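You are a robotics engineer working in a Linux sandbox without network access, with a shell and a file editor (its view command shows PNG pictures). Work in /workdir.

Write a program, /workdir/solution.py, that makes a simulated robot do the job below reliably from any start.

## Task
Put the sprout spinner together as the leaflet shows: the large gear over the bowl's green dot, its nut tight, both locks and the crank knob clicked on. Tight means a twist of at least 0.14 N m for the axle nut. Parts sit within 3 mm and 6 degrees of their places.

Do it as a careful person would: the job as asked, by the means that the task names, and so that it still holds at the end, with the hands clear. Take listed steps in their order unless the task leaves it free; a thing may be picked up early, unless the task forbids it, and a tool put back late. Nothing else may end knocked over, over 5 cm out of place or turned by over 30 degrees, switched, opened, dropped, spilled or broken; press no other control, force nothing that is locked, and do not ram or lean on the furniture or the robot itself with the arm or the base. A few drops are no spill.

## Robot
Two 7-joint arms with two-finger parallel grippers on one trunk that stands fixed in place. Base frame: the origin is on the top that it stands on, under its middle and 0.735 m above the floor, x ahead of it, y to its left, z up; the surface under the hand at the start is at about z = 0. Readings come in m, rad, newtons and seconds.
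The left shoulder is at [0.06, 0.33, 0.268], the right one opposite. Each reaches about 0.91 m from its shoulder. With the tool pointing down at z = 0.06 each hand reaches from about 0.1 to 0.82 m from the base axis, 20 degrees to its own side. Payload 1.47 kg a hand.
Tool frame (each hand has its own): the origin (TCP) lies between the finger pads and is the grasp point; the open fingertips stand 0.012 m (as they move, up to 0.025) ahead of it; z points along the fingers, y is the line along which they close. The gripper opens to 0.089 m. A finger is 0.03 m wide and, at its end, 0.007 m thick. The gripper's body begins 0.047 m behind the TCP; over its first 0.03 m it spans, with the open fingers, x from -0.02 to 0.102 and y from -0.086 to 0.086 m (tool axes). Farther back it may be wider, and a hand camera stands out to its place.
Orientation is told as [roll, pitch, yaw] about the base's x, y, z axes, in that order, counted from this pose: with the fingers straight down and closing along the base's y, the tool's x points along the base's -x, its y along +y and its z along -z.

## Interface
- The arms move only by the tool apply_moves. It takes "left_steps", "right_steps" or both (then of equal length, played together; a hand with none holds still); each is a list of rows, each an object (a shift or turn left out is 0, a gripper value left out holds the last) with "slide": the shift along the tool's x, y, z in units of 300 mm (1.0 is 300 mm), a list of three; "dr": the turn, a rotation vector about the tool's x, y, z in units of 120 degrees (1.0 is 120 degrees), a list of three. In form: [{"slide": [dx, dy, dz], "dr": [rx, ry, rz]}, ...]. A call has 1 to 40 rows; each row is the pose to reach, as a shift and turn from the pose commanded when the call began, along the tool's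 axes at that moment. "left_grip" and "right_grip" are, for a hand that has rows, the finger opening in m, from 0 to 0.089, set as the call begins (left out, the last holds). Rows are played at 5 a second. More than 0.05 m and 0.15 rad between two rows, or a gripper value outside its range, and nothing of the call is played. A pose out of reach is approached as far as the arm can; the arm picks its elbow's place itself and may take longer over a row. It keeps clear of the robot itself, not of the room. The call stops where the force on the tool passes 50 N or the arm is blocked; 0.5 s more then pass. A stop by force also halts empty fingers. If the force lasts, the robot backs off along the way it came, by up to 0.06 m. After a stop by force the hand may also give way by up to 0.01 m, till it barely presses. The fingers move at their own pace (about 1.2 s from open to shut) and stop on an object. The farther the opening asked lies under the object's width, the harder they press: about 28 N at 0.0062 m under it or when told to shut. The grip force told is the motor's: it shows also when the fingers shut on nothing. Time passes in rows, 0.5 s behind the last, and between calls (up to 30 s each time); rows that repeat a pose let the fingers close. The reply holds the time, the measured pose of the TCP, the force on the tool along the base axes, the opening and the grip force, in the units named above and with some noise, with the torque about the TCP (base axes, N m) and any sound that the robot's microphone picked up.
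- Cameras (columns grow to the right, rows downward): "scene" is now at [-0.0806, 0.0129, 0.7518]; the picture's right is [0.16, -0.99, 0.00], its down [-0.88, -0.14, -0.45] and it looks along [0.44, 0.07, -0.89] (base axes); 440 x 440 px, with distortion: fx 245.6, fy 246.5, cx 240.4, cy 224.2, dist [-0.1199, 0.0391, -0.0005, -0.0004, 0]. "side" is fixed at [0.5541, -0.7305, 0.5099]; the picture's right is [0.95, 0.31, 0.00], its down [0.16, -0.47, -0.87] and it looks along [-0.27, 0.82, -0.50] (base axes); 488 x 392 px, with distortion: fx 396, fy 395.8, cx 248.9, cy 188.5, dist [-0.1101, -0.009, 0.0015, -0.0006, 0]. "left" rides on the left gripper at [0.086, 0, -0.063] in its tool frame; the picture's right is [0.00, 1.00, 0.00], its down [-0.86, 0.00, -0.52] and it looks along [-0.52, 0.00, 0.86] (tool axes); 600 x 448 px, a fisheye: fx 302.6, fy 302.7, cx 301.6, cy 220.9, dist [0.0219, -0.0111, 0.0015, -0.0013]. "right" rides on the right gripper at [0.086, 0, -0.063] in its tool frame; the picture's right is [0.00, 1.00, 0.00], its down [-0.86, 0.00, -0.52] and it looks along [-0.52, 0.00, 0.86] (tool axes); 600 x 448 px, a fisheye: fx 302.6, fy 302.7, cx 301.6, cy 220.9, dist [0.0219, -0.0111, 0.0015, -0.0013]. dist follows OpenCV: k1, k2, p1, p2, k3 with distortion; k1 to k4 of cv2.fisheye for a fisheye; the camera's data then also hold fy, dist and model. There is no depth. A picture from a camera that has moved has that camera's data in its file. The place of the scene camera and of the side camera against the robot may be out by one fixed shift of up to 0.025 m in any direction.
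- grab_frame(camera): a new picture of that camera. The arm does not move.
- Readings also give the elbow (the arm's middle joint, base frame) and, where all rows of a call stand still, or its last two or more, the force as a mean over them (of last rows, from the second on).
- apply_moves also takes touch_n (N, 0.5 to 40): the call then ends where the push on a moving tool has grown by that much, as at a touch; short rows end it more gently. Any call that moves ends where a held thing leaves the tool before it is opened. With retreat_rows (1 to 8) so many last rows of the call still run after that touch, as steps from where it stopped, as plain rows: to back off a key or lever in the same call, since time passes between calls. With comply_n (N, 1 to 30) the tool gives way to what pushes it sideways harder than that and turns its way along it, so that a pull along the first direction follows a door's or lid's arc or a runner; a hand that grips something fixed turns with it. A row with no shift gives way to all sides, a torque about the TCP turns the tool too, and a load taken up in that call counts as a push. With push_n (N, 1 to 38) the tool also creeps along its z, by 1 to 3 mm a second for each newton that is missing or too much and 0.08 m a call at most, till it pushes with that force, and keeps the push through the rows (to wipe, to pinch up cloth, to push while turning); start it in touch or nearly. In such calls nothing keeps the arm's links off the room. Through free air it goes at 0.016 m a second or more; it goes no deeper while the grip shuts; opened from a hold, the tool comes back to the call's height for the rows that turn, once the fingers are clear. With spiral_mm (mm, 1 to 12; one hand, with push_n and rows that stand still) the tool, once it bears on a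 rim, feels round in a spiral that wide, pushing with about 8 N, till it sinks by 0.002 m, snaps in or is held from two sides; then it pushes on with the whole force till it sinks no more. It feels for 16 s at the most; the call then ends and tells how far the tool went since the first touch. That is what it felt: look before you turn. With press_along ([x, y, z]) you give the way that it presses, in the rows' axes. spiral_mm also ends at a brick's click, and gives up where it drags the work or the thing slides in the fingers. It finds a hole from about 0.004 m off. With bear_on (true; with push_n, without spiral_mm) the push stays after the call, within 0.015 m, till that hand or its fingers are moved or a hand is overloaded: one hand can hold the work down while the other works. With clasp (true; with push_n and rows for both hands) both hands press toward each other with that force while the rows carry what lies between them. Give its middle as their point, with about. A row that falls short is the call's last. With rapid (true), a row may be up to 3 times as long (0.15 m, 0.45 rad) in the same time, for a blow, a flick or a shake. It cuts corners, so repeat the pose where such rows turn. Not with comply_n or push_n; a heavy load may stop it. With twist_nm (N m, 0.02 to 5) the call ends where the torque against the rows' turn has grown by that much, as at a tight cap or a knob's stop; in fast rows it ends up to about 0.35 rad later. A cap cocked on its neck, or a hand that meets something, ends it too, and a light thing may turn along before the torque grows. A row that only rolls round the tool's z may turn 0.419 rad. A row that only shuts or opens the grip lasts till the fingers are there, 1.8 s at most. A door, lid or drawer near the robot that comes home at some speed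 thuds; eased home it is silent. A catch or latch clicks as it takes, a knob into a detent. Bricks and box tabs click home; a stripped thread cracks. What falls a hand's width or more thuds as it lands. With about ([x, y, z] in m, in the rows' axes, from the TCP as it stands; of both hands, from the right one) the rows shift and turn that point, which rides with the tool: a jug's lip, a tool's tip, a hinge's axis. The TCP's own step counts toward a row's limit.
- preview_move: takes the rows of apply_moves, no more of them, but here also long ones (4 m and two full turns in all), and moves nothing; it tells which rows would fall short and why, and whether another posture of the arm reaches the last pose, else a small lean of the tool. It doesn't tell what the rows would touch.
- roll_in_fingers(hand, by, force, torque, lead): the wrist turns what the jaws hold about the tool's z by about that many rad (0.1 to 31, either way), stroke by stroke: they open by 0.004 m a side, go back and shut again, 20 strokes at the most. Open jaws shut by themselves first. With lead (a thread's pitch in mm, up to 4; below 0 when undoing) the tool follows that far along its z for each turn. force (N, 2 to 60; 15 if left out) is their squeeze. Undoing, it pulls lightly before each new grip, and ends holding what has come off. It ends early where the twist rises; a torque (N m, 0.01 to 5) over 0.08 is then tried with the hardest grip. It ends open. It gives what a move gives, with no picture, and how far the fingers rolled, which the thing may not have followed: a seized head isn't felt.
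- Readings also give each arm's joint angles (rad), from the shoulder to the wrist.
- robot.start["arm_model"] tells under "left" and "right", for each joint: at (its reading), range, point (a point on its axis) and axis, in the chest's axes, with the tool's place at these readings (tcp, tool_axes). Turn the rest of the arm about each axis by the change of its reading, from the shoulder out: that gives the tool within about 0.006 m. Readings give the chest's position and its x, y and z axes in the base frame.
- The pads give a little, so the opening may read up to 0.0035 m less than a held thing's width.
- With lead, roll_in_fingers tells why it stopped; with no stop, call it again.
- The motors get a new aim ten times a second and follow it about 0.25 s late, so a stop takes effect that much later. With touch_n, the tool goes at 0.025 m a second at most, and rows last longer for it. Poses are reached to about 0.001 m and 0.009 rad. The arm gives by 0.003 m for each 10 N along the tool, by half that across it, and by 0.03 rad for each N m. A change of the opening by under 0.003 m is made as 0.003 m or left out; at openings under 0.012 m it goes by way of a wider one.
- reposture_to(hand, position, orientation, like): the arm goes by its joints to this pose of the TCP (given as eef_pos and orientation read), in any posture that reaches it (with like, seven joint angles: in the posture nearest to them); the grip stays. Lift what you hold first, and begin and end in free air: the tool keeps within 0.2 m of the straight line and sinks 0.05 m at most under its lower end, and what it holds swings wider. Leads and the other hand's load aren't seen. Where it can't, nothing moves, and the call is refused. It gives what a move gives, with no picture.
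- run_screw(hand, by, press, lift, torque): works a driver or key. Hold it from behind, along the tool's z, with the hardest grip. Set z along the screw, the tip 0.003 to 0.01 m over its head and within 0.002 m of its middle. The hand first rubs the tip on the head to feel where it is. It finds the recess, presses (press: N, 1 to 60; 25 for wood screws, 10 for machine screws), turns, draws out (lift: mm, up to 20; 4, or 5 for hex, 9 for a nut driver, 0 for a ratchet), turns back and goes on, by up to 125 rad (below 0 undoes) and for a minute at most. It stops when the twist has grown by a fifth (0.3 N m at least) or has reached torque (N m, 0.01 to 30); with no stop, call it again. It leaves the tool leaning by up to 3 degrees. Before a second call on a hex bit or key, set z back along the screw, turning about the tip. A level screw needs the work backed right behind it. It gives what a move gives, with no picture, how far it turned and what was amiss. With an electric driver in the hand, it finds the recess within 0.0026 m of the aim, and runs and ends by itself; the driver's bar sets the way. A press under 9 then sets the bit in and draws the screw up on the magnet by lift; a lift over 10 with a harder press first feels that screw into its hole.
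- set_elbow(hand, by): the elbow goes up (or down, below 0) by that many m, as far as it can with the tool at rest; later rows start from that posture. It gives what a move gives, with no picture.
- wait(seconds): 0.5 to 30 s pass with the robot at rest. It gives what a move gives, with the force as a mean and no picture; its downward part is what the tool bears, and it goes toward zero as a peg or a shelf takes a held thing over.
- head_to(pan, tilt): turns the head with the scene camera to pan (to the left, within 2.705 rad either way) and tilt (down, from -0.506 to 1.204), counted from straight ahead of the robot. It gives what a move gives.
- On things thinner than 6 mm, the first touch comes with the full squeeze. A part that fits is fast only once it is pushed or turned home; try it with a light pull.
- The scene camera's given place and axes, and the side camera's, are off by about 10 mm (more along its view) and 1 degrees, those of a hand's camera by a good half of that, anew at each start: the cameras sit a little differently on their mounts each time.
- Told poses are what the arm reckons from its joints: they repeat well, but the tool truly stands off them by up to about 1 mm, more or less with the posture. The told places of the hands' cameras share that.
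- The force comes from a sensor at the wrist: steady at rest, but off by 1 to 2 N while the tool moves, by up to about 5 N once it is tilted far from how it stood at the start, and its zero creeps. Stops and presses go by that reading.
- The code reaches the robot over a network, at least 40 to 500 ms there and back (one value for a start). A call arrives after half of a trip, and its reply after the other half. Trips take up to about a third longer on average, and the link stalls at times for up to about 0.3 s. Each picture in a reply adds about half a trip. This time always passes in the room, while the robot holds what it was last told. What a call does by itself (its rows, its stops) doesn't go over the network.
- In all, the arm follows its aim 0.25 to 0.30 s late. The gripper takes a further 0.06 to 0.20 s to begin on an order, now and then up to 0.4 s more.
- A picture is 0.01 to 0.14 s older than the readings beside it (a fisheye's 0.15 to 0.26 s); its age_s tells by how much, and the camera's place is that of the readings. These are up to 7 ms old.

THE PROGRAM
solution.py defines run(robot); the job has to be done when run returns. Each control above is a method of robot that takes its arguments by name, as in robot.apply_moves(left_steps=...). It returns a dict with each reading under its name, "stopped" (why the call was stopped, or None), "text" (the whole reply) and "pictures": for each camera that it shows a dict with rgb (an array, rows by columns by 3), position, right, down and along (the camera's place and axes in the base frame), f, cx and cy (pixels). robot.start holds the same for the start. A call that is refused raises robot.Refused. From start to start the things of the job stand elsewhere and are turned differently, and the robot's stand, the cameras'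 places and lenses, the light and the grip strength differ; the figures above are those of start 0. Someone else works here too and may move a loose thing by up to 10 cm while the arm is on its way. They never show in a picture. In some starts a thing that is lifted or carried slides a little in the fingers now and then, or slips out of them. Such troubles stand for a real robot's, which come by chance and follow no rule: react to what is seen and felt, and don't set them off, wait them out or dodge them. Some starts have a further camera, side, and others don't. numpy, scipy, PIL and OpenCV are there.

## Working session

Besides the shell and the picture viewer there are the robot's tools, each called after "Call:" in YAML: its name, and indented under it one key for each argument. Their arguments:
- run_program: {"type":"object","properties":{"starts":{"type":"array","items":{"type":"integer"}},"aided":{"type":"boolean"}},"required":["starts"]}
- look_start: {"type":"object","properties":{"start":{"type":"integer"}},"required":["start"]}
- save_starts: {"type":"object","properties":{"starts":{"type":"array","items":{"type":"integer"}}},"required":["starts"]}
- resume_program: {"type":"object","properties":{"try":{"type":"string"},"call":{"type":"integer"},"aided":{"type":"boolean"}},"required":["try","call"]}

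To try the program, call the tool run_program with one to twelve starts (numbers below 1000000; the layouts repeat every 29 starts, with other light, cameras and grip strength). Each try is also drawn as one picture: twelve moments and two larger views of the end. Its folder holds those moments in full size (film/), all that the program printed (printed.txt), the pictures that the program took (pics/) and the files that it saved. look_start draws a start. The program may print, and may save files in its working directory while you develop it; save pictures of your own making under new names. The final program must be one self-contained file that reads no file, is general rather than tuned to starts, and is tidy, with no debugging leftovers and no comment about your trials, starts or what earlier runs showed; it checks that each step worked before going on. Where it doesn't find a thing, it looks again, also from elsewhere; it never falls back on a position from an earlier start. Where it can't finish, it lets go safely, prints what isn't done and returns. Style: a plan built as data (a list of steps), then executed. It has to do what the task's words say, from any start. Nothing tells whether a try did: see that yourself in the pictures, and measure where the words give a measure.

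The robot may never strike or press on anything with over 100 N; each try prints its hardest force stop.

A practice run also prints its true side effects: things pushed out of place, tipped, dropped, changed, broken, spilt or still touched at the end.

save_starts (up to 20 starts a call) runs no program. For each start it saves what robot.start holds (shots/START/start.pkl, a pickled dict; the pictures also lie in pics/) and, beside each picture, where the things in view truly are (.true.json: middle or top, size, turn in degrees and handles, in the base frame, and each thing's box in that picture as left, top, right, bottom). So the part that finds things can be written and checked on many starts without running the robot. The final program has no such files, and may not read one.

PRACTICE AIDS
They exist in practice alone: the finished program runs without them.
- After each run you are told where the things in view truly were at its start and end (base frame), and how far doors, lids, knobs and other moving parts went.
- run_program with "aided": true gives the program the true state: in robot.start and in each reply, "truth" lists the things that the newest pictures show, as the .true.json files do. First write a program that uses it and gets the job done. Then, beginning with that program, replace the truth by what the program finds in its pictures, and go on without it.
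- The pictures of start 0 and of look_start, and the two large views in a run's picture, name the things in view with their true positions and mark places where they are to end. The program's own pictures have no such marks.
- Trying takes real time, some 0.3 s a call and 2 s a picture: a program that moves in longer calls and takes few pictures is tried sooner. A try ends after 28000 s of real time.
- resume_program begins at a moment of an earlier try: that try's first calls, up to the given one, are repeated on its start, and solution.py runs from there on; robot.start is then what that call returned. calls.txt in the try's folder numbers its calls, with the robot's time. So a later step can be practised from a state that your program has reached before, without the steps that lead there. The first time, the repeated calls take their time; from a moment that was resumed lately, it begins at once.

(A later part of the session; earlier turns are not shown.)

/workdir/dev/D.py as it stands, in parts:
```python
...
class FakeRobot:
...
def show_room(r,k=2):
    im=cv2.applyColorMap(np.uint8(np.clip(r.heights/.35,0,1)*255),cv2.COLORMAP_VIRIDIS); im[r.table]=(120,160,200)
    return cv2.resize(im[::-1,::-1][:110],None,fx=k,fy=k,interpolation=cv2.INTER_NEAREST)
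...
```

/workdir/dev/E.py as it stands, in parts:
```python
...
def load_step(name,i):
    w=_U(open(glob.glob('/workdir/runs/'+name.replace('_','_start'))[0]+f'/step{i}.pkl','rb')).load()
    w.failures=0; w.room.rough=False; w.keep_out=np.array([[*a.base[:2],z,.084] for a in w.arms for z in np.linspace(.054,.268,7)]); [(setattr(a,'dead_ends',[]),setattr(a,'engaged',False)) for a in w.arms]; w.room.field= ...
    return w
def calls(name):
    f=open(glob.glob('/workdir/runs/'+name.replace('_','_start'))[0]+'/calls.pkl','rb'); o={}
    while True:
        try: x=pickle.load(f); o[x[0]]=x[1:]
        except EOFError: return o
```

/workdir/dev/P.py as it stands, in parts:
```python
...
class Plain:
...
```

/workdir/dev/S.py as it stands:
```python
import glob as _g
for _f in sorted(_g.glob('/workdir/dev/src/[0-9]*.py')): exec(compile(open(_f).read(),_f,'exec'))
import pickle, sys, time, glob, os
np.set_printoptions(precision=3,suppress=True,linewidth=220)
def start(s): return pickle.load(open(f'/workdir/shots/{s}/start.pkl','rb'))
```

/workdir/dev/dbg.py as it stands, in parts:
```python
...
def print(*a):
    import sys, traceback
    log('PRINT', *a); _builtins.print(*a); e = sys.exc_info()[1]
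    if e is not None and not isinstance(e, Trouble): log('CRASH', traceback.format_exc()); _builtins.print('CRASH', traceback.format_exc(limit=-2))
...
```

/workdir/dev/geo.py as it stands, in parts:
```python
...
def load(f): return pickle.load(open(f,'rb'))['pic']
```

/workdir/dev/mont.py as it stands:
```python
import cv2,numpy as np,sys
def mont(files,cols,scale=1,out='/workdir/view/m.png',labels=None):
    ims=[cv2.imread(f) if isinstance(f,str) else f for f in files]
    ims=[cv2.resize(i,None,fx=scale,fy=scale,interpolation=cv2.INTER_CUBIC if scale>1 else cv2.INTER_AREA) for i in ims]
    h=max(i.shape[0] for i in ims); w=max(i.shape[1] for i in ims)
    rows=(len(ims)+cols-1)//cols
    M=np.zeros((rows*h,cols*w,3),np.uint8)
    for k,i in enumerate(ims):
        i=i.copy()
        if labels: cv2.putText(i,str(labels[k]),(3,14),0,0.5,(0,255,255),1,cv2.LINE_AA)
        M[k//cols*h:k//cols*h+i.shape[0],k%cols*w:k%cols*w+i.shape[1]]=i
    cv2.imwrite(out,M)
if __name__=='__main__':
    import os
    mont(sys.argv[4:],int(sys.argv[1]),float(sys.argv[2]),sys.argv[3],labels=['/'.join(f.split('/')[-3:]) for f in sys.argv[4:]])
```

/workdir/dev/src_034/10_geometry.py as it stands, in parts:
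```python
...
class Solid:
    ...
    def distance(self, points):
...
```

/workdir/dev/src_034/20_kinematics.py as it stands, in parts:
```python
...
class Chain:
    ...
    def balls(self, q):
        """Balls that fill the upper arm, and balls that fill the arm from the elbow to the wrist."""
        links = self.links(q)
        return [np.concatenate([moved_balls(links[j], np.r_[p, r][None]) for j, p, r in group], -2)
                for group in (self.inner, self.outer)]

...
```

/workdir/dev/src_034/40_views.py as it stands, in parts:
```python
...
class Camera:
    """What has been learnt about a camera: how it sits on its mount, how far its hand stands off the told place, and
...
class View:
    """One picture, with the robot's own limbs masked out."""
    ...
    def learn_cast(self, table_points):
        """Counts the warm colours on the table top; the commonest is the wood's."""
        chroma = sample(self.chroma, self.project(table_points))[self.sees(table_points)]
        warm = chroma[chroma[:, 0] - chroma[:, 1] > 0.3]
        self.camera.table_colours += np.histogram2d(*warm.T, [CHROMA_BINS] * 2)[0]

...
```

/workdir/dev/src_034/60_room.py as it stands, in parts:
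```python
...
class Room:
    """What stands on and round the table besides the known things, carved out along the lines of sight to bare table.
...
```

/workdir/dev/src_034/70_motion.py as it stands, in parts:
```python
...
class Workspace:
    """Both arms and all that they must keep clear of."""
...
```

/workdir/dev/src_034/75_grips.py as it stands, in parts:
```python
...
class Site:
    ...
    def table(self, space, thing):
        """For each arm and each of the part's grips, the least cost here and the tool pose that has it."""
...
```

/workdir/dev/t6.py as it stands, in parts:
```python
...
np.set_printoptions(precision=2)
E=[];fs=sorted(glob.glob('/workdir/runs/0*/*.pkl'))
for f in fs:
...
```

Call:
resume_program:
  try: "034_start168"
  call: 55

```text
start 168: the program ran to its end; ended at 108 s after 2 calls; force stops 0; side effects: none; picture: runs/035_start168/film.png
truly, at the start (base frame, m): spinner bowl middle [0.318, -0.195, 0.052], turned -89.0 degrees; spinner basket middle [0.148, 0.175, 0.039], turned -48.0 degrees; drive disc middle [0.357, 0.208, 0.033], turned 117.0 degrees; spinner lid middle [0.395, -0.535, 0.024], turned -96.0 degrees; small gear middle [0.352, 0.039, 0.02], turned 24.0 degrees; large gear middle [0.168, -0.393, 0.019], turned -84.0 degrees; lid lock middle [0.43, -0.104, 0.01], turned -123.0 degrees; lid lock middle [0.155, -0.607, 0.009], turned -6.0 degrees; axle nut middle [0.451, -0.27, 0.013], turned -98.0 degrees; black crank knob middle [0.197, -0.503, 0.019], turned 11.0 degrees; spinner parts board middle [0.305, 0.075, 0.005], turned -92.0 degrees; napkin middle [0.281, -0.794, 0.022], its own corners [[0.389, -0.796, 0.006], [0.291, -0.758, 0.001], [0.171, -0.768, 0.001], [0.26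, -0.852, 0.001]], 16% lying open; sprout spinner leaflet middle [0.607, -0.205, 0.133], turned -88.0 degrees
truly, at the end (base frame, m): spinner bowl middle [0.318, -0.195, 0.052], turned -89.0 degrees; spinner basket middle [0.148, 0.175, 0.039], turned -48.0 degrees; drive disc middle [0.357, 0.208, 0.033], turned 117.0 degrees; spinner lid middle [0.395, -0.535, 0.024], turned -96.0 degrees; small gear middle [0.352, 0.039, 0.02], turned 24.0 degrees; large gear middle [0.168, -0.393, 0.019], turned -84.0 degrees; lid lock middle [0.43, -0.104, 0.01], turned -123.0 degrees; lid lock middle [0.155, -0.607, 0.009], turned -6.0 degrees; axle nut middle [0.451, -0.27, 0.013], turned -98.0 degrees; black crank knob middle [0.197, -0.503, 0.019], turned 11.0 degrees; sprout spinner leaflet middle [0.607, -0.205, 0.133], turned -88.0 degrees; spinner parts board middle [0.305, 0.075, 0.005], turned -92.0 degrees
time: 107.0
left_eef_pos: [0.3312, 0.1605, 0.3589]
left_orientation: [0.002, -0.003, 1.335]
left_contact_force: [0.0, 0.1, -0.4]
left_moment: [-0.01, 0.0, 0.0]
left_finger_gap: 0.0295
left_grasp_force: 0.1
left_joint angles: [0.476, -0.529, 0.061, 2.154, 0.028, 1.518, -1.279]
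left_elbow: [-0.032, 0.3742, 0.548]
right_eef_pos: [0.4666, -0.2218, 0.36]
right_orientation: [0.002, -0.002, 2.335]
right_contact_force: [0.1, 0.0, 0.2]
right_moment: [0.0, 0.01, -0.01]
right_finger_gap: 0.0888
right_grasp_force: 0.1
right_joint angles: [0.264, -0.19, -0.003, 1.864, 0.0, 1.468, 1.066]
right_elbow: [0.0571, -0.3312, 0.566]
the left forearm leant on something, up to 54 N
chest position: [0.0002, -0.0001, 0.2678]
chest axes: [[1.0, 0.0, 0.0], [0.0, 1.0, 0.0], [0.0, 0.0, 1.0]]
head pan, tilt: [-0.311, 1.143]
hardest press of base, trunk or arm so far: 54 N
stops so far: 1
stopped (left hand): the arm was blocked (forearm on something outside); the commanded pose is now the measured one
```

```bash
cd /workdir; ls runs/035_start168/pics | tail; cat runs/035_start168/printed.txt | tail -5; python - <<'EOF'
import cv2,glob,numpy as np
fs=sorted(glob.glob('/workdir/runs/035_start168/pics/*scene.png'))
print(fs)
ims=[cv2.resize(cv2.imread(f),(660,660)) for f in (fs[0],fs[-1])]
cv2.imwrite('/workdir/view/m.png',np.hstack(ims))
EOF
```

```text
071_scene.json
071_scene.png
072_right.json
072_right.png
chest axes: [[1.0, 0.0, 0.0], [0.0, 1.0, 0.0], [0.0, 0.0, 1.0]]
head pan, tilt: [-0.311, 1.143]
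hardest press of base, trunk or arm so far: 54 N
stops so far: 1
stopped (left hand): the arm was blocked (forearm on something outside); the commanded pose is now the measured one
['/workdir/runs/035_start168/pics/071_scene.png']
```

View /workdir/view/m.png

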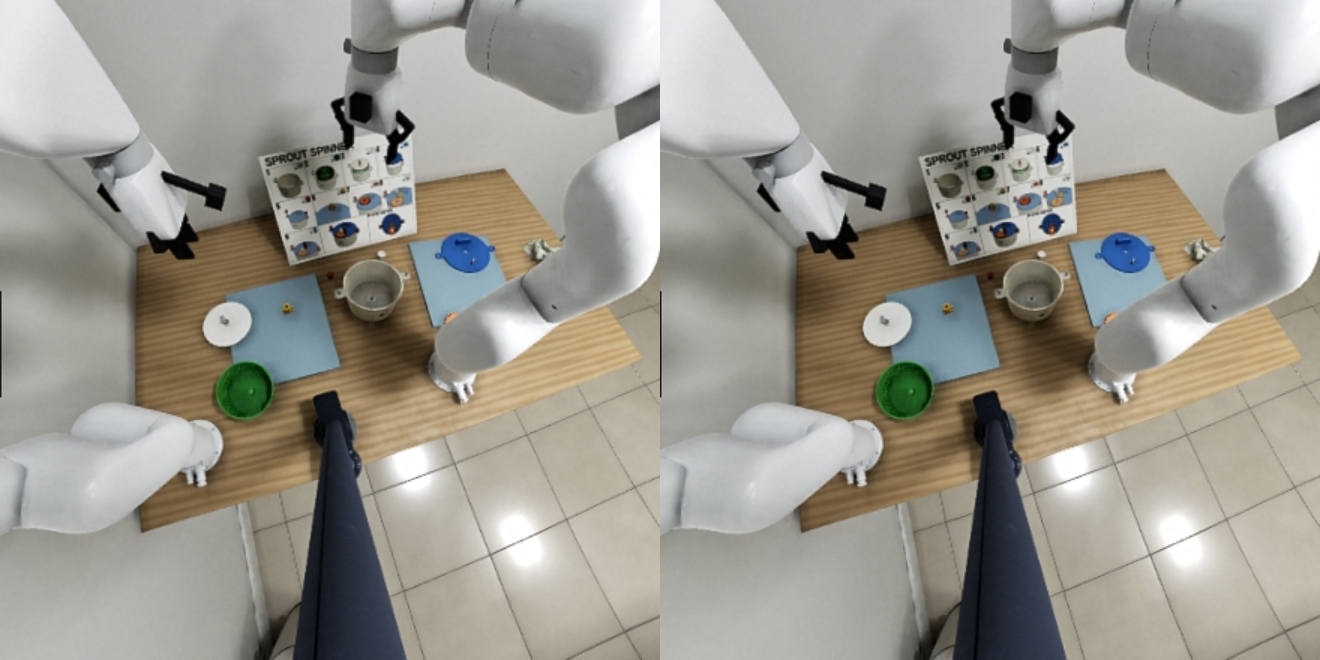

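Call:
resume_program:
  try: "034_start168"
  call: 54

```text
start 168: the program ran to its end; ended at 104 s after 2 calls; force stops 0; side effects: none; picture: runs/036_start168/film.png
truly, at the start (base frame, m): spinner bowl middle [0.318, -0.195, 0.052], turned -89.0 degrees; spinner basket middle [0.148, 0.175, 0.039], turned -48.0 degrees; drive disc middle [0.357, 0.208, 0.033], turned 117.0 degrees; spinner lid middle [0.395, -0.535, 0.024], turned -96.0 degrees; small gear middle [0.352, 0.039, 0.02], turned 24.0 degrees; large gear middle [0.168, -0.393, 0.019], turned -84.0 degrees; lid lock middle [0.43, -0.104, 0.01], turned -123.0 degrees; lid lock middle [0.155, -0.607, 0.009], turned -6.0 degrees; axle nut middle [0.451, -0.27, 0.013], turned -98.0 degrees; black crank knob middle [0.197, -0.503, 0.019], turned 11.0 degrees; spinner parts board middle [0.305, 0.075, 0.005], turned -92.0 degrees; napkin middle [0.281, -0.794, 0.022], its own corners [[0.389, -0.796, 0.006], [0.291, -0.758, 0.001], [0.171, -0.768, 0.001], [0.26, -0.852, 0.001]], 16% lying open; sprout spinner leaflet middle [0.607, -0.205, 0.133], turned -88.0 degrees
truly, at the end (base frame, m): spinner bowl middle [0.318, -0.195, 0.052], turned -89.0 degrees; spinner basket middle [0.148, 0.175, 0.039], turned -48.0 degrees; drive disc middle [0.357, 0.208, 0.033], turned 117.0 degrees; spinner lid middle [0.395, -0.535, 0.024], turned -96.0 degrees; small gear middle [0.352, 0.039, 0.02], turned 24.0 degrees; large gear middle [0.168, -0.393, 0.019], turned -84.0 degrees; lid lock middle [0.43, -0.104, 0.01], turned -123.0 degrees; lid lock middle [0.155, -0.607, 0.009], turned -6.0 degrees; axle nut middle [0.451, -0.27, 0.013], turned -98.0 degrees; black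 crank knob middle [0.197, -0.503, 0.019], turned 11.0 degrees; sprout spinner leaflet middle [0.607, -0.205, 0.133], turned -88.0 degrees
time: 103.3
left_eef_pos: [0.479, 0.3293, 0.3598]
left_orientation: [-0.001, 0.0, 0.424]
left_contact_force: [0.1, -0.1, 0.2]
left_moment: [0.02, 0.02, -0.01]
left_finger_gap: 0.0295
left_grasp_force: 0.1
left_joint angles: [0.035, -0.197, -0.03, 1.874, -0.005, 1.464, -2.712]
left_elbow: [0.054, 0.3322, 0.566]
right_eef_pos: [0.4671, -0.2228, 0.3599]
right_orientation: [0.002, -0.002, 2.335]
right_contact_force: [0.1, 0.1, 0.2]
right_moment: [-0.01, 0.01, -0.01]
right_finger_gap: 0.0888
right_grasp_force: 0.1
right_joint angles: [0.262, -0.188, -0.003, 1.864, 0.0, 1.468, 1.063]
right_elbow: [0.0571, -0.3312, 0.566]
chest position: [0.0002, -0.0001, 0.2678]
chest axes: [[1.0, -0.0001, 0.0], [0.0001, 1.0, 0.0], [0.0, 0.0, 1.0]]
head pan, tilt: [-0.311, 1.143]
```

```bash
cd /workdir/dev; cat D.py | head -60; cat t131.py | head -40; cat E.py | head -80; ls ../shots | wc -l
```

```text
from S import *
from mont import mont
RUNS={int(d.split('start')[-1]):d for d in sorted(glob.glob('/workdir/runs/017_*')+glob.glob('/workdir/runs/020_*')+glob.glob('/workdir/runs/021_*')+glob.glob('/workdir/runs/022_*')) if os.path.exists(d+'/truth.pkl')}
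class FakeRobot:
    Refused=Exception
    def __init__(s,st): s.start=st
class Run:
    def __init__(s,n):
        d=s.dir=RUNS[n] if isinstance(n,int) else '/workdir/runs/'+n; s.n=n; s.st=pickle.load(open(d+'/start.pkl','rb'))
        s.truth=pickle.load(open(d+'/truth.pkl','rb')) if os.path.exists(d+'/truth.pkl') else None
        s.w=w=Workspace(FakeRobot(s.st)); s.cams={a.name:a.camera for a in w.arms}; s.arms={a.name:a for a in w.arms}
        s.first={k:View(p,s.cams.get(k) or Camera(),w.robot_balls()) for k,p in s.st['pictures'].items()}
        for v in s.first.values(): v.learn_cast(WORK_STRIP)
        s.raw={int(f[-8:-4]):pickle.load(open(f,'rb')) for f in sorted(glob.glob(d+'/v*.pkl'))}; s.cache={}
        s.survey=s.views('survey')
        for v in s.survey: v.learn_cast(WORK_STRIP)
    def view(s,k):
        if k not in s.cache:
            x=s.raw[k]; s.w.link.reading=x['read']; v=View(x['pic'],s.cams.get(x['cam']) or Camera(),s.w.robot_balls())
            v.truth,v.tag,v.cam,v.k,v.tool=x['truth'],x['tag'],x['cam'],k,s.arms[x['cam']].tool if x['cam'] in s.arms else None; s.cache[k]=v
        return s.cache[k]
    def views(s,tag,cam=None): return [s.view(k) for k,x in s.raw.items() if x['tag'].startswith(tag) and cam in (None,x['cam'])]
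    def tags(s): return list(dict.fromkeys(x['tag'] for x in s.raw.values()))
    def true(s,name): return s.truth[name]
def bgr(v): return np.ascontiguousarray(v.rgb[:,:,::-1])
def show_room(r,k=2):
    im=cv2.applyColorMap(np.uint8(np.clip(r.heights/.35,0,1)*255),cv2.COLORMAP_VIRIDIS); im[r.table]=(120,160,200)
    return cv2.resize(im[::-1,::-1][:110],None,fx=k,fy=k,interpolation=cv2.INTER_NEAREST)
def draw(v,kind,T,size=460,half=None,gam=.7,extra=None,edges=True):
    c=v.project(carry(T,kind.middle)); half=half or max(kind.extent*v.scale(carry(T,kind.middle))*1.25,20); k=size/2/half
    M=np.array([[k,0,size/2-k*c[0]],[0,k,size/2-k*c[1]]])
    im=cv2.warpAffine(v.rgb[:,:,::-1],M,(size,size),flags=cv2.INTER_CUBIC).astype(np.float32)
    im=np.ascontiguousarray((255*np.clip(im/max(np.percentile(im,99.5),1),0,1)**gam).astype(np.uint8))
    e=Edges(kind,T,v,2)
    if len(e.points) and edges:
        e.search(2)
        for p,m,o in zip(e.uv,e.match,e.outer):
            q=M@np.r_[p,1]; cv2.circle(im,tuple(int(x*16) for x in q),20,(0,255,0) if m>.3 else (255,0,255),-1,cv2.LINE_AA,4)
    for s in kind.metal*edges:
        for p in v.project(carry(T,s.rims[0].reshape(-1,3))):
            q=M@np.r_[p,1]; cv2.circle(im,tuple(int(x*16) for x in q),12,(255,255,0),-1,cv2.LINE_AA,4)
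    if extra: cv2.putText(im,extra,(3,size-6),0,.42,(0,255,255),1,cv2.LINE_AA)
    return im
def tpose(t,kind):
    c=np.array(t['centre']); return pose(turn(Z,t['yaw']*DEG),[c[0],c[1],t['foot_top_z'][0]])
def calibrate(r,verbose=False):
    T=tpose(r.true('spinner bowl')[0],BOWL); out={}
    for h in r.cams:
        vs=r.views('calib',h)+[v for v in r.survey if v.cam==h]; r.cams[h].mount=pose()
        f=fit(BOWL,T,vs,np.array([5*MM,5*MM,1e-5,1e-5,1e-5,.05]),(16,12,8,6,5,3,2,2,1.5),camera=r.cams[h]); out[h]=f
        if verbose: print(r.n,h,len(vs),'err',((place_of(f.pose)-place_of(T))*1000).round(1),round((yaw_of(f.pose)-yaw_of(T))/DEG,1),'mount',(untwist(r.cams[h].mount)*1000).round(1),'q',round(f.quality,2))
    return out
def calibrated(n):
    r=Run(n); f=f'/tmp/cal_{n}.pkl'
    if not os.path.exists(f): calibrate(r); pickle.dump({h:c.mount for h,c in r.cams.items()},open(f,'wb'))
    for h,m in pickle.load(open(f,'rb')).items(): r.cams[h].mount=m
    for v in r.cache.values(): v.mask_robot()
    return r
from E import *
def parts(w,a,q):
    (inner,outer),tool=a.chain.balls(q),a.chain.forward(q); hand,f=moved_balls(tool,hand_balls(a.gap)[::2]),moved_balls(tool,finger_balls(a.gap))
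    o=w.other(a).chain; sh=np.r_[o.column,[[*o.shoulder,.08]]]
    return dict(outer=w.clearance(outer,[]),osh=apart(outer,sh),hsh=apart(hand,sh),col=apart(hand,a.chain.column),inner=apart(hand,inner),keep=apart(f,w.keep_out)+.01,hand=w.clearance(moved_balls(tool,a.hand())))
for nm in () if __name__!="__main__" else ('033_150','032_154'):
    w=load_step(nm,15); a=w.arms[1]
    print(a.chain.low.round(2),a.chain.high.round(2))
    goal=a.resting(-30*DEG,.42,.36,a.q); print('goal',goal.round(2))
    for st in a.routes(goal):
        p=joint_path(st); d=parts(w,a,p); k=min(d,key=lambda k:d[k][3:].min()); i=3+d[k][3:].argmin()
        print(len(st),round(w.route_clearance(a,st)*1000),k,round(d[k][i]*1000),i,len(p),p[i].round(2),place_of(a.chain.forward(p[i])).round(2))
"""Replay of runs made with dbg.py."""
from D import *
import re as _re
BY={k.name:k for k in PARTS}
TN={'bowl': 'spinner bowl', 'basket': 'spinner basket', 'drive disc': 'drive disc', 'lid': 'spinner lid', 'small gear': 'small gear','large gear': 'large gear', 'lock': 'lid lock', 'nut': 'axle nut', 'knob': 'black crank knob'}
class Try:
    def __init__(s,name):
        d=s.dir=glob.glob('/workdir/runs/'+name.replace('_','_start'))[0]; s.name=name
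        s.st=pickle.load(open(d+'/start.pkl' if os.path.exists(d+'/start.pkl') else f'/workdir/shots/{name.split("_")[1]}/start.pkl','rb'))
        s.w=w=Workspace(FakeRobot(s.st)); s.arms={a.name:a for a in w.arms}; s.log=open(d+'/log.txt').read(); s.cache={}
        s.calls=[(int(n),c,t.strip()) for n,c,t in _re.findall(r'#(\d+) snap (\w+) ?(.*)',s.log)]
        for h,a in s.arms.items(): View(s.st['pictures'][h],a.camera,w.start_balls).learn_cast(WORK_STRIP)
        for h,m in _re.findall(r'> calibrate (?:bowl )?(\w+)(?:(?!> calibrate).)*?< calibrate cpu \S+ (\[.*?\])',s.log,_re.S): s.arms[h].camera.mount=twist(np.array(eval(m))/1000)
        o=_re.findall(r'< calibrate_cameras cpu \S+ (\[.*?\])',s.log)
        if o: w.arms[0].camera.offset=np.array(eval(o[-1]))/1000; w.arms[1].camera.offset=-w.arms[0].camera.offset
        s.survey=s.views('photograph_table')[:5]
        for v in s.survey: v.learn_cast(WORK_STRIP)
        w.overview=s.survey
    def view(s,k):
        if k not in s.cache:
            x=pickle.load(open(f'{s.dir}/v{k:04d}.pkl','rb')); s.w.link.reading=x['read']; a=s.arms[x['cam']]; v=View(x['pic'],a.camera,s.w.robot_balls())
            v.truth,v.tag,v.cam,v.k,v.tool,v.state=x['truth'],x['tag'],x['cam'],k,a.tool,x.get('state'); s.cache[k]=v
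        return s.cache[k]
    def views(s,tag,cam=None): return [s.view(k) for k,c,t in s.calls if t.startswith(tag) and cam in (None,c)]
    def restore(s,v):
        """Puts the workspace into the state that it had when the view was taken."""
        st=v.state; w=s.w; w.parts=[Thing(BY[k],T) for k,T in st['parts']]; w.mounted=[w.parts[i] for i in st['mounted']]
        w.boards=[Thing(Kind('board','board',(rod(0,10,.5,core=c),)),T) for c,T in st['boards']]
        w.link.reading=pickle.load(open(f'{s.dir}/v{v.k:04d}.pkl','rb'))['read']
        for t,f in zip(w.parts,st.get('fallen',[])): t.fallen=f
        for a,(i,h) in zip(w.arms,st['loads']): a.load,a.hold=(w.parts[i] if i is not None else None),h; a.band=a.load and a.load.kind.bands[0]
        return w
def true_of(v,kind,near=np.zeros(3)):
    c=[t for t in v.truth or [] if t['name']==TN[kind.name]]; return min(c,key=lambda t:length(t['centre']-near)) if c else None
def true_pose(v,kind,near=np.zeros(3)):
    t=true_of(v,kind,near); return pose(turn(Z,t['yaw']*DEG),[*t['centre'][:2],t['foot_top_z'][0]])
def cmap(v,name): return cv2.cvtColor(np.uint8(255*v.colour(name)*(.5+.5*v.seen)),cv2.COLOR_GRAY2BGR)
class _U(pickle.Unpickler):
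    def persistent_load(s,i): return FakeRobot(None) if i=='robot' else next(k for k in (*PARTS,POLE,FLANGE,BOARD) if k.name==i)
    def find_class(s,m,n): return globals()[n] if n in ('Workspace','Link','Arm','Chain','Camera','Thing','Kind','Solid','Room','View','Band') else super().find_class(m,n)
def load_step(name,i):
    w=_U(open(glob.glob('/workdir/runs/'+name.replace('_','_start'))[0]+f'/step{i}.pkl','rb')).load()
    w.failures=0; w.room.rough=False; w.keep_out=np.array([[*a.base[:2],z,.084] for a in w.arms for z in np.linspace(.054,.268,7)]); [(setattr(a,'dead_ends',[]),setattr(a,'engaged',False)) for a in w.arms]; w.room.field=(ndimage.distance_transform_edt(w.room.heights[...,None]<=np.arange(0,TALLEST+.2,CELL))-.5)*CELL
    return w
def calls(name):
    f=open(glob.glob('/workdir/runs/'+name.replace('_','_start'))[0]+'/calls.pkl','rb'); o={}
    while True:
        try: x=pickle.load(f); o[x[0]]=x[1:]
        except EOFError: return o
29
```

```bash
cd /workdir/dev; cat > t150.py <<'EOF'
from P import *
np.set_printoptions(precision=3,suppress=True,linewidth=200)
st=start(23); w=Workspace(FakeRobot(st)); a=w.arms[0]
q0=np.array([0.035,-0.197,-0.03,1.874,-0.005,1.464,-2.712]); q1=np.array([0.476,-0.529,0.061,2.154,0.028,1.518,-1.279])
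for q in np.linspace(q0,q1,5):
    i,o=a.chain.balls(q); print((o[:,1]+o[:,3]), (i[:,1]+i[:,3]))
print(a.chain.balls(q1)[1])
p=Plain('034_168')
d=p.dir
vs=[]
for c in ('scene','side','left','right'):
    j=json.load(open(d+f'000_{c}.json')); j['rgb']=np.ascontiguousarray(cv2.imread(d+f'000_{c}.png')[:,:,::-1]); v=View(j,Camera(),w.start_balls); v.learn_cast(WORK_STRIP); vs.append(v)
r0=Room(vs,[]); r=Room(p.survey,[],r0)
for rr in (r0,r):
    print([ (round(x,2), round(GROUND[int((x+.5)/CELL),:,1][rr.heights[int((x+.5)/CELL)]<1].max(),3), round(GROUND[int((x+.5)/CELL),:,1][rr.table[int((x+.5)/CELL)]].max(initial=0),3)) for x in np.arange(-.1,.7,.1)])
    for q in np.linspace(q0,q1,3):
        o=a.chain.balls(q)[1]; print(rr.distance(o[:,:3])-o[:,3])
cv2.imwrite('/workdir/view/m.png',np.vstack([show_room(r0,4),show_room(r,4)]))
EOF
python t150.py
```

```text
[0.33  0.382 0.434 0.367 0.437 0.422 0.387 0.386 0.386 0.36  0.42 ] [0.39  0.32  0.331 0.391 0.391]
[0.333 0.385 0.436 0.375 0.432 0.41  0.373 0.361 0.351 0.317 0.377] [0.39  0.321 0.334 0.395 0.398]
[0.343 0.393 0.443 0.388 0.431 0.403 0.364 0.342 0.323 0.281 0.339] [0.39  0.322 0.34  0.402 0.408]
[0.359 0.406 0.454 0.405 0.435 0.401 0.362 0.329 0.302 0.252 0.307] [0.39  0.325 0.348 0.41  0.422]
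[0.379 0.424 0.469 0.425 0.442 0.404 0.365 0.322 0.288 0.231 0.283] [0.39  0.328 0.357 0.42  0.437]
[[-0.059  0.329  0.546  0.05 ]
 [-0.033  0.374  0.548  0.05 ]
 [-0.007  0.419  0.549  0.05 ]
 [-0.062  0.37   0.483  0.055]
 [ 0.045  0.402  0.585  0.04 ]
 [ 0.076  0.349  0.62   0.055]
 [ 0.073  0.31   0.618  0.055]
 [ 0.147  0.267  0.614  0.055]
 [ 0.206  0.233  0.61   0.055]
 [ 0.255  0.181  0.606  0.05 ]
 [ 0.285  0.233  0.606  0.05 ]]
[(np.float64(-0.1), np.float64(0.46), np.float64(0.0)), (np.float64(0.0), np.float64(0.46), np.float64(0.0)), (np.float64(0.1), np.float64(0.46), np.float64(0.0)), (np.float64(0.2), np.float64(0.46), np.float64(0.47)), (np.float64(0.3), np.float64(0.46), np.float64(0.49)), (np.float64(0.4), np.float64(0.46), np.float64(0.49)), (np.float64(0.5), np.float64(0.45), np.float64(0.49)), (np.float64(0.6), np.float64(0.45), np.float64(0.49))]
[0.135 0.083 0.031 0.098 0.028 0.043 0.078 0.079 0.079 0.105 0.045]
[0.122 0.072 0.022 0.077 0.034 0.062 0.101 0.123 0.142 0.184 0.126]
[ 0.086  0.041 -0.004  0.04   0.023  0.061  0.1    0.143  0.177  0.201  0.182]
[(np.float64(-0.1), np.float64(0.49), np.float64(0.0)), (np.float64(0.0), np.float64(0.49), np.float64(0.0)), (np.float64(0.1), np.float64(0.49), np.float64(0.49)), (np.float64(0.2), np.float64(0.49), np.float64(0.49)), (np.float64(0.3), np.float64(0.49), np.float64(0.5)), (np.float64(0.4), np.float64(0.49), np.float64(0.5)), (np.float64(0.5), np.float64(0.49), np.float64(0.5)), (np.float64(0.6), np.float64(0.49), np.float64(0.5))]
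[0.158 0.113 0.061 0.128 0.058 0.073 0.108 0.109 0.109 0.135 0.075]
[0.152 0.102 0.052 0.107 0.064 0.092 0.131 0.15  0.17  0.211 0.156]
[0.116 0.071 0.026 0.07  0.053 0.091 0.13  0.14  0.145 0.163 0.181]
```

```bash
cd /workdir/dev; cat > t151.py <<'EOF'
from E import *
import os
np.set_printoptions(precision=3,suppress=True,linewidth=200)
for d in sorted(glob.glob('/workdir/runs/0*')):
    if not os.path.exists(d+'/calls.pkl'): continue
    nm=d.split('/')[-1].replace('start','')
    try: c=calls(nm)
    except Exception as e: print(nm,'err',e); continue
    for k,x in c.items():
        t=[y for y in x if isinstance(y,dict) and 'text' in y]
        t=t[0]['text'] if t else str(x)
        for l in t.split('\n'):
            if 'leant' in l: print(nm,k,x[0],l[:150])
EOF
python t151.py | tail -40; python - <<'EOF'
import sys; sys.path.insert(0,'/workdir/dev')
from E import *
c=calls('029_130') if glob.glob('/workdir/runs/029_start130') else None
print([d.split('/')[-1] for d in sorted(glob.glob('/workdir/runs/0[23]*')) if os.path.exists(d+'/calls.pkl')])
x=c[50]; print([type(y) for y in x]); print(str(x)[:1500])
EOF
```

```text
020_23 57 reposture_to the left forearm leant on something, up to 91 N
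020_23 62 reposture_to the left forearm leant on something, up to 35 N
020_23 63 reposture_to the left forearm leant on something, up to 14 N
020_23 64 reposture_to the left forearm leant on something, up to 37 N
020_23 65 reposture_to the left forearm leant on something, up to 36 N
020_23 66 reposture_to the left forearm leant on something, up to 6 N
['020_start0', '020_start11', '020_start12', '020_start16', '020_start17', '020_start22', '020_start23', '020_start3', '020_start4', '020_start5', '020_start7', '020_start9', '021_start0', '021_start1', '021_start12', '021_start3', '021_start4', '021_start7', '022_start0', '022_start1', '022_start12', '022_start3', '022_start4', '022_start7', '023_start10', '023_start11', '023_start16', '023_start17', '023_start18', '023_start2', '023_start22', '023_start23', '023_start27', '023_start5', '023_start6', '023_start9', '024_start13', '024_start14', '024_start16', '024_start18', '024_start2', '024_start22', '024_start23', '024_start27', '024_start5', '024_start6', '024_start8', '024_start9', '026_start15', '026_start20', '026_start21', '026_start24', '026_start25', '026_start29', '026_start30', '026_start32', '026_start33', '026_start36', '026_start41', '026_start48', '027_start26', '027_start28', '027_start34', '027_start38', '027_start39', '027_start47', '027_start48', '027_start51', '027_start54', '027_start56', '027_start6', '027_start70', '028_start116', '028_start117', '028_start118', '028_start119', '028_start120', '028_start121', '028_start122', '028_start123', '028_start124', '028_start125', '028_start126', '028_start127', '029_start128', '029_start129', '029_start130', '029_start131', '029_start132', '029_start133', '029_start134', '029_start135', '029_start136', '029_start137', '029_start138', '029_start139', '031_start149',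 '031_start150', '031_start152', '031_start153', '031_start154', '031_start155', '031_start156', '031_start157', '031_start158', '031_start159', '031_start160', '031_start161', '032_start149', '032_start150', '032_start153', '032_start154', '032_start155', '032_start157', '033_start150']
[<class 'str'>, <class 'dict'>, <class 'dict'>]
('reposture_to', {'hand': 'right', 'position': [0.23049861951863268, 0.06995107302194802, 0.13334311506342386], 'orientation': [1.5096501933286174e-17, -0.27, -1.0471975511965985], 'like': [1.2616260008240685, 0.14035334422111892, 0.0, 2.13913574719996, -0.22856825772256623, 1.0574625631219392, -0.700615925669525]}, {'stopped': None, 'text': 'time: 83.0\nleft_eef_pos: [0.3202, 0.1803, 0.5493]\nleft_orientation: [-0.002, 0.004, 0.004]\nleft_contact_force: [0.4, -0.1, 0.5]\nleft_moment: [0.01, 0.07, 0.0]\nleft_finger_gap: 0.0888\nleft_grasp_force: 0.0\nleft_joint angles: [0.553, -0.305, -0.023, 1.374, -0.003, 2.075, -2.609]\nleft_elbow: [0.0279, 0.3509, 0.5633]\nright_eef_pos: [0.2306, 0.0705, 0.1333]\nright_orientation: [-0.004, -0.269, -1.049]\nright_contact_force: [0.1, 0.0, -0.1]\nright_moment: [-0.01, 0.02, 0.01]\nright_finger_gap: 0.0888\nright_grasp_force: 0.0\nright_joint angles: [1.248, 0.143, 0.01, 2.135, -0.225, 1.061, -0.702]\nright_elbow: [0.089, -0.241, 0.5511]\nchest position: [-0.0, 0.0002, 0.268]\nchest axes: [[1.0, 0.0001, 0.0], [-0.0001, 1.0, 0.0], [0.0, 0.0, 1.0]]\nhead pan, tilt: [-0.394, 1.073]', 'time': 83.0, 'left_eef_pos': [0.3202, 0.1803, 0.5493], 'left_orientation': [-0.002, 0.004, 0.004], 'left_contact_force': [0.4, -0.1, 0.5], 'left_moment': [0.01, 0.07, 0.0], 'left_finger_gap': 0.0888, 'left_grasp_force': 0.0, 'left_joint angles': [0.553, -0.305, -0.023, 1.374, -0.003, 2.075, -2.609], 'left_elbow': [0.0279, 0.3509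, 0.5633], 'right_eef_pos': [0.2306
```

```bash
cd /workdir/dev; cat > t152.py <<'EOF'
from E import *
np.set_printoptions(precision=3,suppress=True,linewidth=200)
w=Workspace(FakeRobot(start(23))); a=w.arms[0]
def ext(q):
    o=a.chain.balls(np.array(q))[1]; y=o[:,1]+o[:,3]; return y.max().round(3),y.argmax()
c=calls('020_23')
for k in range(54,70):
    if k in c and 'left_joint angles' in c[k][2]:
        r=c[k][2]; print(k,c[k][0],c[k][1].get('hand'),np.array(r['left_joint angles']),np.array(c[k][1].get('like',[0])).round(2),ext(r['left_joint angles']),[l for l in r['text'].split('\n') if 'leant' in l])
for nm in ('023_23','024_23','029_139'):
    c=calls(nm); e=sorted([(ext(x[2]['left_joint angles']),k,np.array(x[2]['left_joint angles'])[:4]) for k,x in c.items() if isinstance(x[2],dict) and 'left_joint angles' in x[2]],key=lambda t:-t[0][0]); print(nm,e[:1])
for n in list(range(116,140))+[149,150,152,153,154,155,156,157,158,159,160,161]:
    b='028' if n<128 else '029' if n<140 else '031'
    try: ww=load_step(f'{b}_{n}',4)
    except Exception as e: continue
    t=ww.room.table; ys=GROUND[t&(GROUND[...,0]>.2)&(GROUND[...,0]<.5)][:,1]; print(n,n%29,ys.min().round(2),ys.max().round(2),GROUND[t][:,0].max().round(2))
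EOF
python t152.py
```

```text
54 reposture_to left [ 0.583 -0.428 -0.016  2.745  0.286  1.297 -2.717] [ 0.57 -0.42  0.    2.74  0.29  1.3  -2.72] (np.float64(0.465), np.int64(2)) []
55 reposture_to left [ 0.583 -0.426 -0.016  2.745  0.286  1.297 -2.717] [ 0.57 -0.42  0.    2.74  0.29  1.3  -2.72] (np.float64(0.465), np.int64(2)) []
57 reposture_to left [ 0.487 -0.503  0.082  2.67   0.297  1.461 -2.707] [ 0.55 -0.52  0.    2.67  0.28  1.47 -2.68] (np.float64(0.465), np.int64(2)) ['the left forearm leant on something, up to 91 N']
58 reposture_to left [-0.124 -0.188 -0.017  2.62   0.499  1.714 -2.782] [-0.14 -0.18  0.    2.62  0.5   1.72 -2.79] (np.float64(0.452), np.int64(10)) []
59 reposture_to left [-0.103  0.073 -0.003  2.649  0.524  1.459 -2.913] [-0.11  0.07  0.    2.65  0.52  1.46 -2.91] (np.float64(0.448), np.int64(4)) []
61 reposture_to left [-0.115 -0.182 -0.023  2.62   0.501  1.712 -2.789] [-0.14 -0.18  0.    2.62  0.5   1.72 -2.79] (np.float64(0.452), np.int64(10)) []
62 reposture_to left [ 0.958 -0.494  0.031  2.588  0.037  1.293 -0.148] [ 1.05 -0.52  0.    2.59  0.    1.27  0.  ] (np.float64(0.484), np.int64(2)) ['the left forearm leant on something, up to 35 N']
63 reposture_to left [ 0.979 -0.499  0.042  2.59   0.03   1.29  -0.166] [ 1.2  -0.53  0.    2.6  -0.04  1.27 -0.18] (np.float64(0.484), np.int64(2)) ['the left forearm leant on something, up to 14 N']
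64 reposture_to left [ 0.946 -0.499  0.045  2.592  0.042  1.285 -0.079] [ 0.9  -0.54  0.    2.6   0.04  1.27  0.19] (np.float64(0.484), np.int64(2)) ['the left forearm leant on something, up to 37 N']
65 reposture_to left [ 0.932 -0.499  0.047  2.597  0.045  1.285 -0.042] [ 0.76 -0.59  0.    2.64  0.08  1.27  0.38] (np.float64(0.483), np.int64(2)) ['the left forearm leant on something, up to 36 N']
66 reposture_to left [ 0.55  -0.044 -0.023  2.402 -0.155  1.03  -0.422] [ 0.53 -0.05  0.    2.41 -0.16  1.02 -0.42] (np.float64(0.405), np.int64(2)) ['the left forearm leant on something, up to 6 N']
67 reposture_to left [ 0.552 -0.047 -0.021  2.405 -0.157  1.026 -0.417] [ 0.53 -0.05  0.    2.41 -0.16  1.02 -0.42] (np.float64(0.406), np.int64(2)) []
69 reposture_to left [ 0.464  0.    -0.086  2.346  0.009  1.065  0.033] [0.38 0.   0.   2.34 0.01 1.07 0.02] (np.float64(0.409), np.int64(2)) []
023_23 [((np.float64(0.444), np.int64(2)), 9, array([ 0.536, -0.304, -0.005,  1.368]))]
024_23 [((np.float64(0.445), np.int64(2)), 9, array([ 0.518, -0.309, -0.005,  1.377]))]
029_139 [((np.float64(0.444), np.int64(2)), 51, array([ 0.52 , -0.309,  0.002,  1.375]))]
116 0 -0.6 0.78 0.74
117 1 -0.8 0.58 0.75
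118 2 -0.6 0.78 0.74
119 3 -0.9 0.47 0.75
120 4 -0.9 0.48 0.75
121 5 -0.9 0.5 0.75
122 6 -0.71 0.68 0.74
123 7 -0.81 0.58 0.75
124 8 -0.91 0.48 0.75
125 9 -0.89 0.48 0.74
126 10 -0.79 0.58 0.74
127 11 -0.6 0.78 0.74
128 12 -0.4 0.99 0.76
129 13 -0.79 0.59 0.75
130 14 -0.9 0.48 0.75
131 15 -0.79 0.58 0.75
132 16 -0.7 0.68 0.75
133 17 -0.89 0.48 0.75
134 18 -0.8 0.57 0.74
135 19 -0.4 0.98 0.74
136 20 -0.85 0.52 0.75
137 21 -0.79 0.61 0.75
138 22 -0.91 0.49 0.75
139 23 -0.89 0.47 0.76
149 4 -0.9 0.49 0.74
150 5 -0.9 0.47 0.76
152 7 -0.8 0.57 0.74
153 8 -0.91 0.47 0.75
154 9 -0.9 0.48 0.76
155 10 -0.8 0.57 0.75
156 11 -0.6 0.78 0.75
157 12 -0.4 0.99 0.75
158 13 -0.81 0.58 0.74
159 14 -0.9 0.5 0.74
160 15 -0.79 0.59 0.75
161 16 -0.71 0.69 0.75
```

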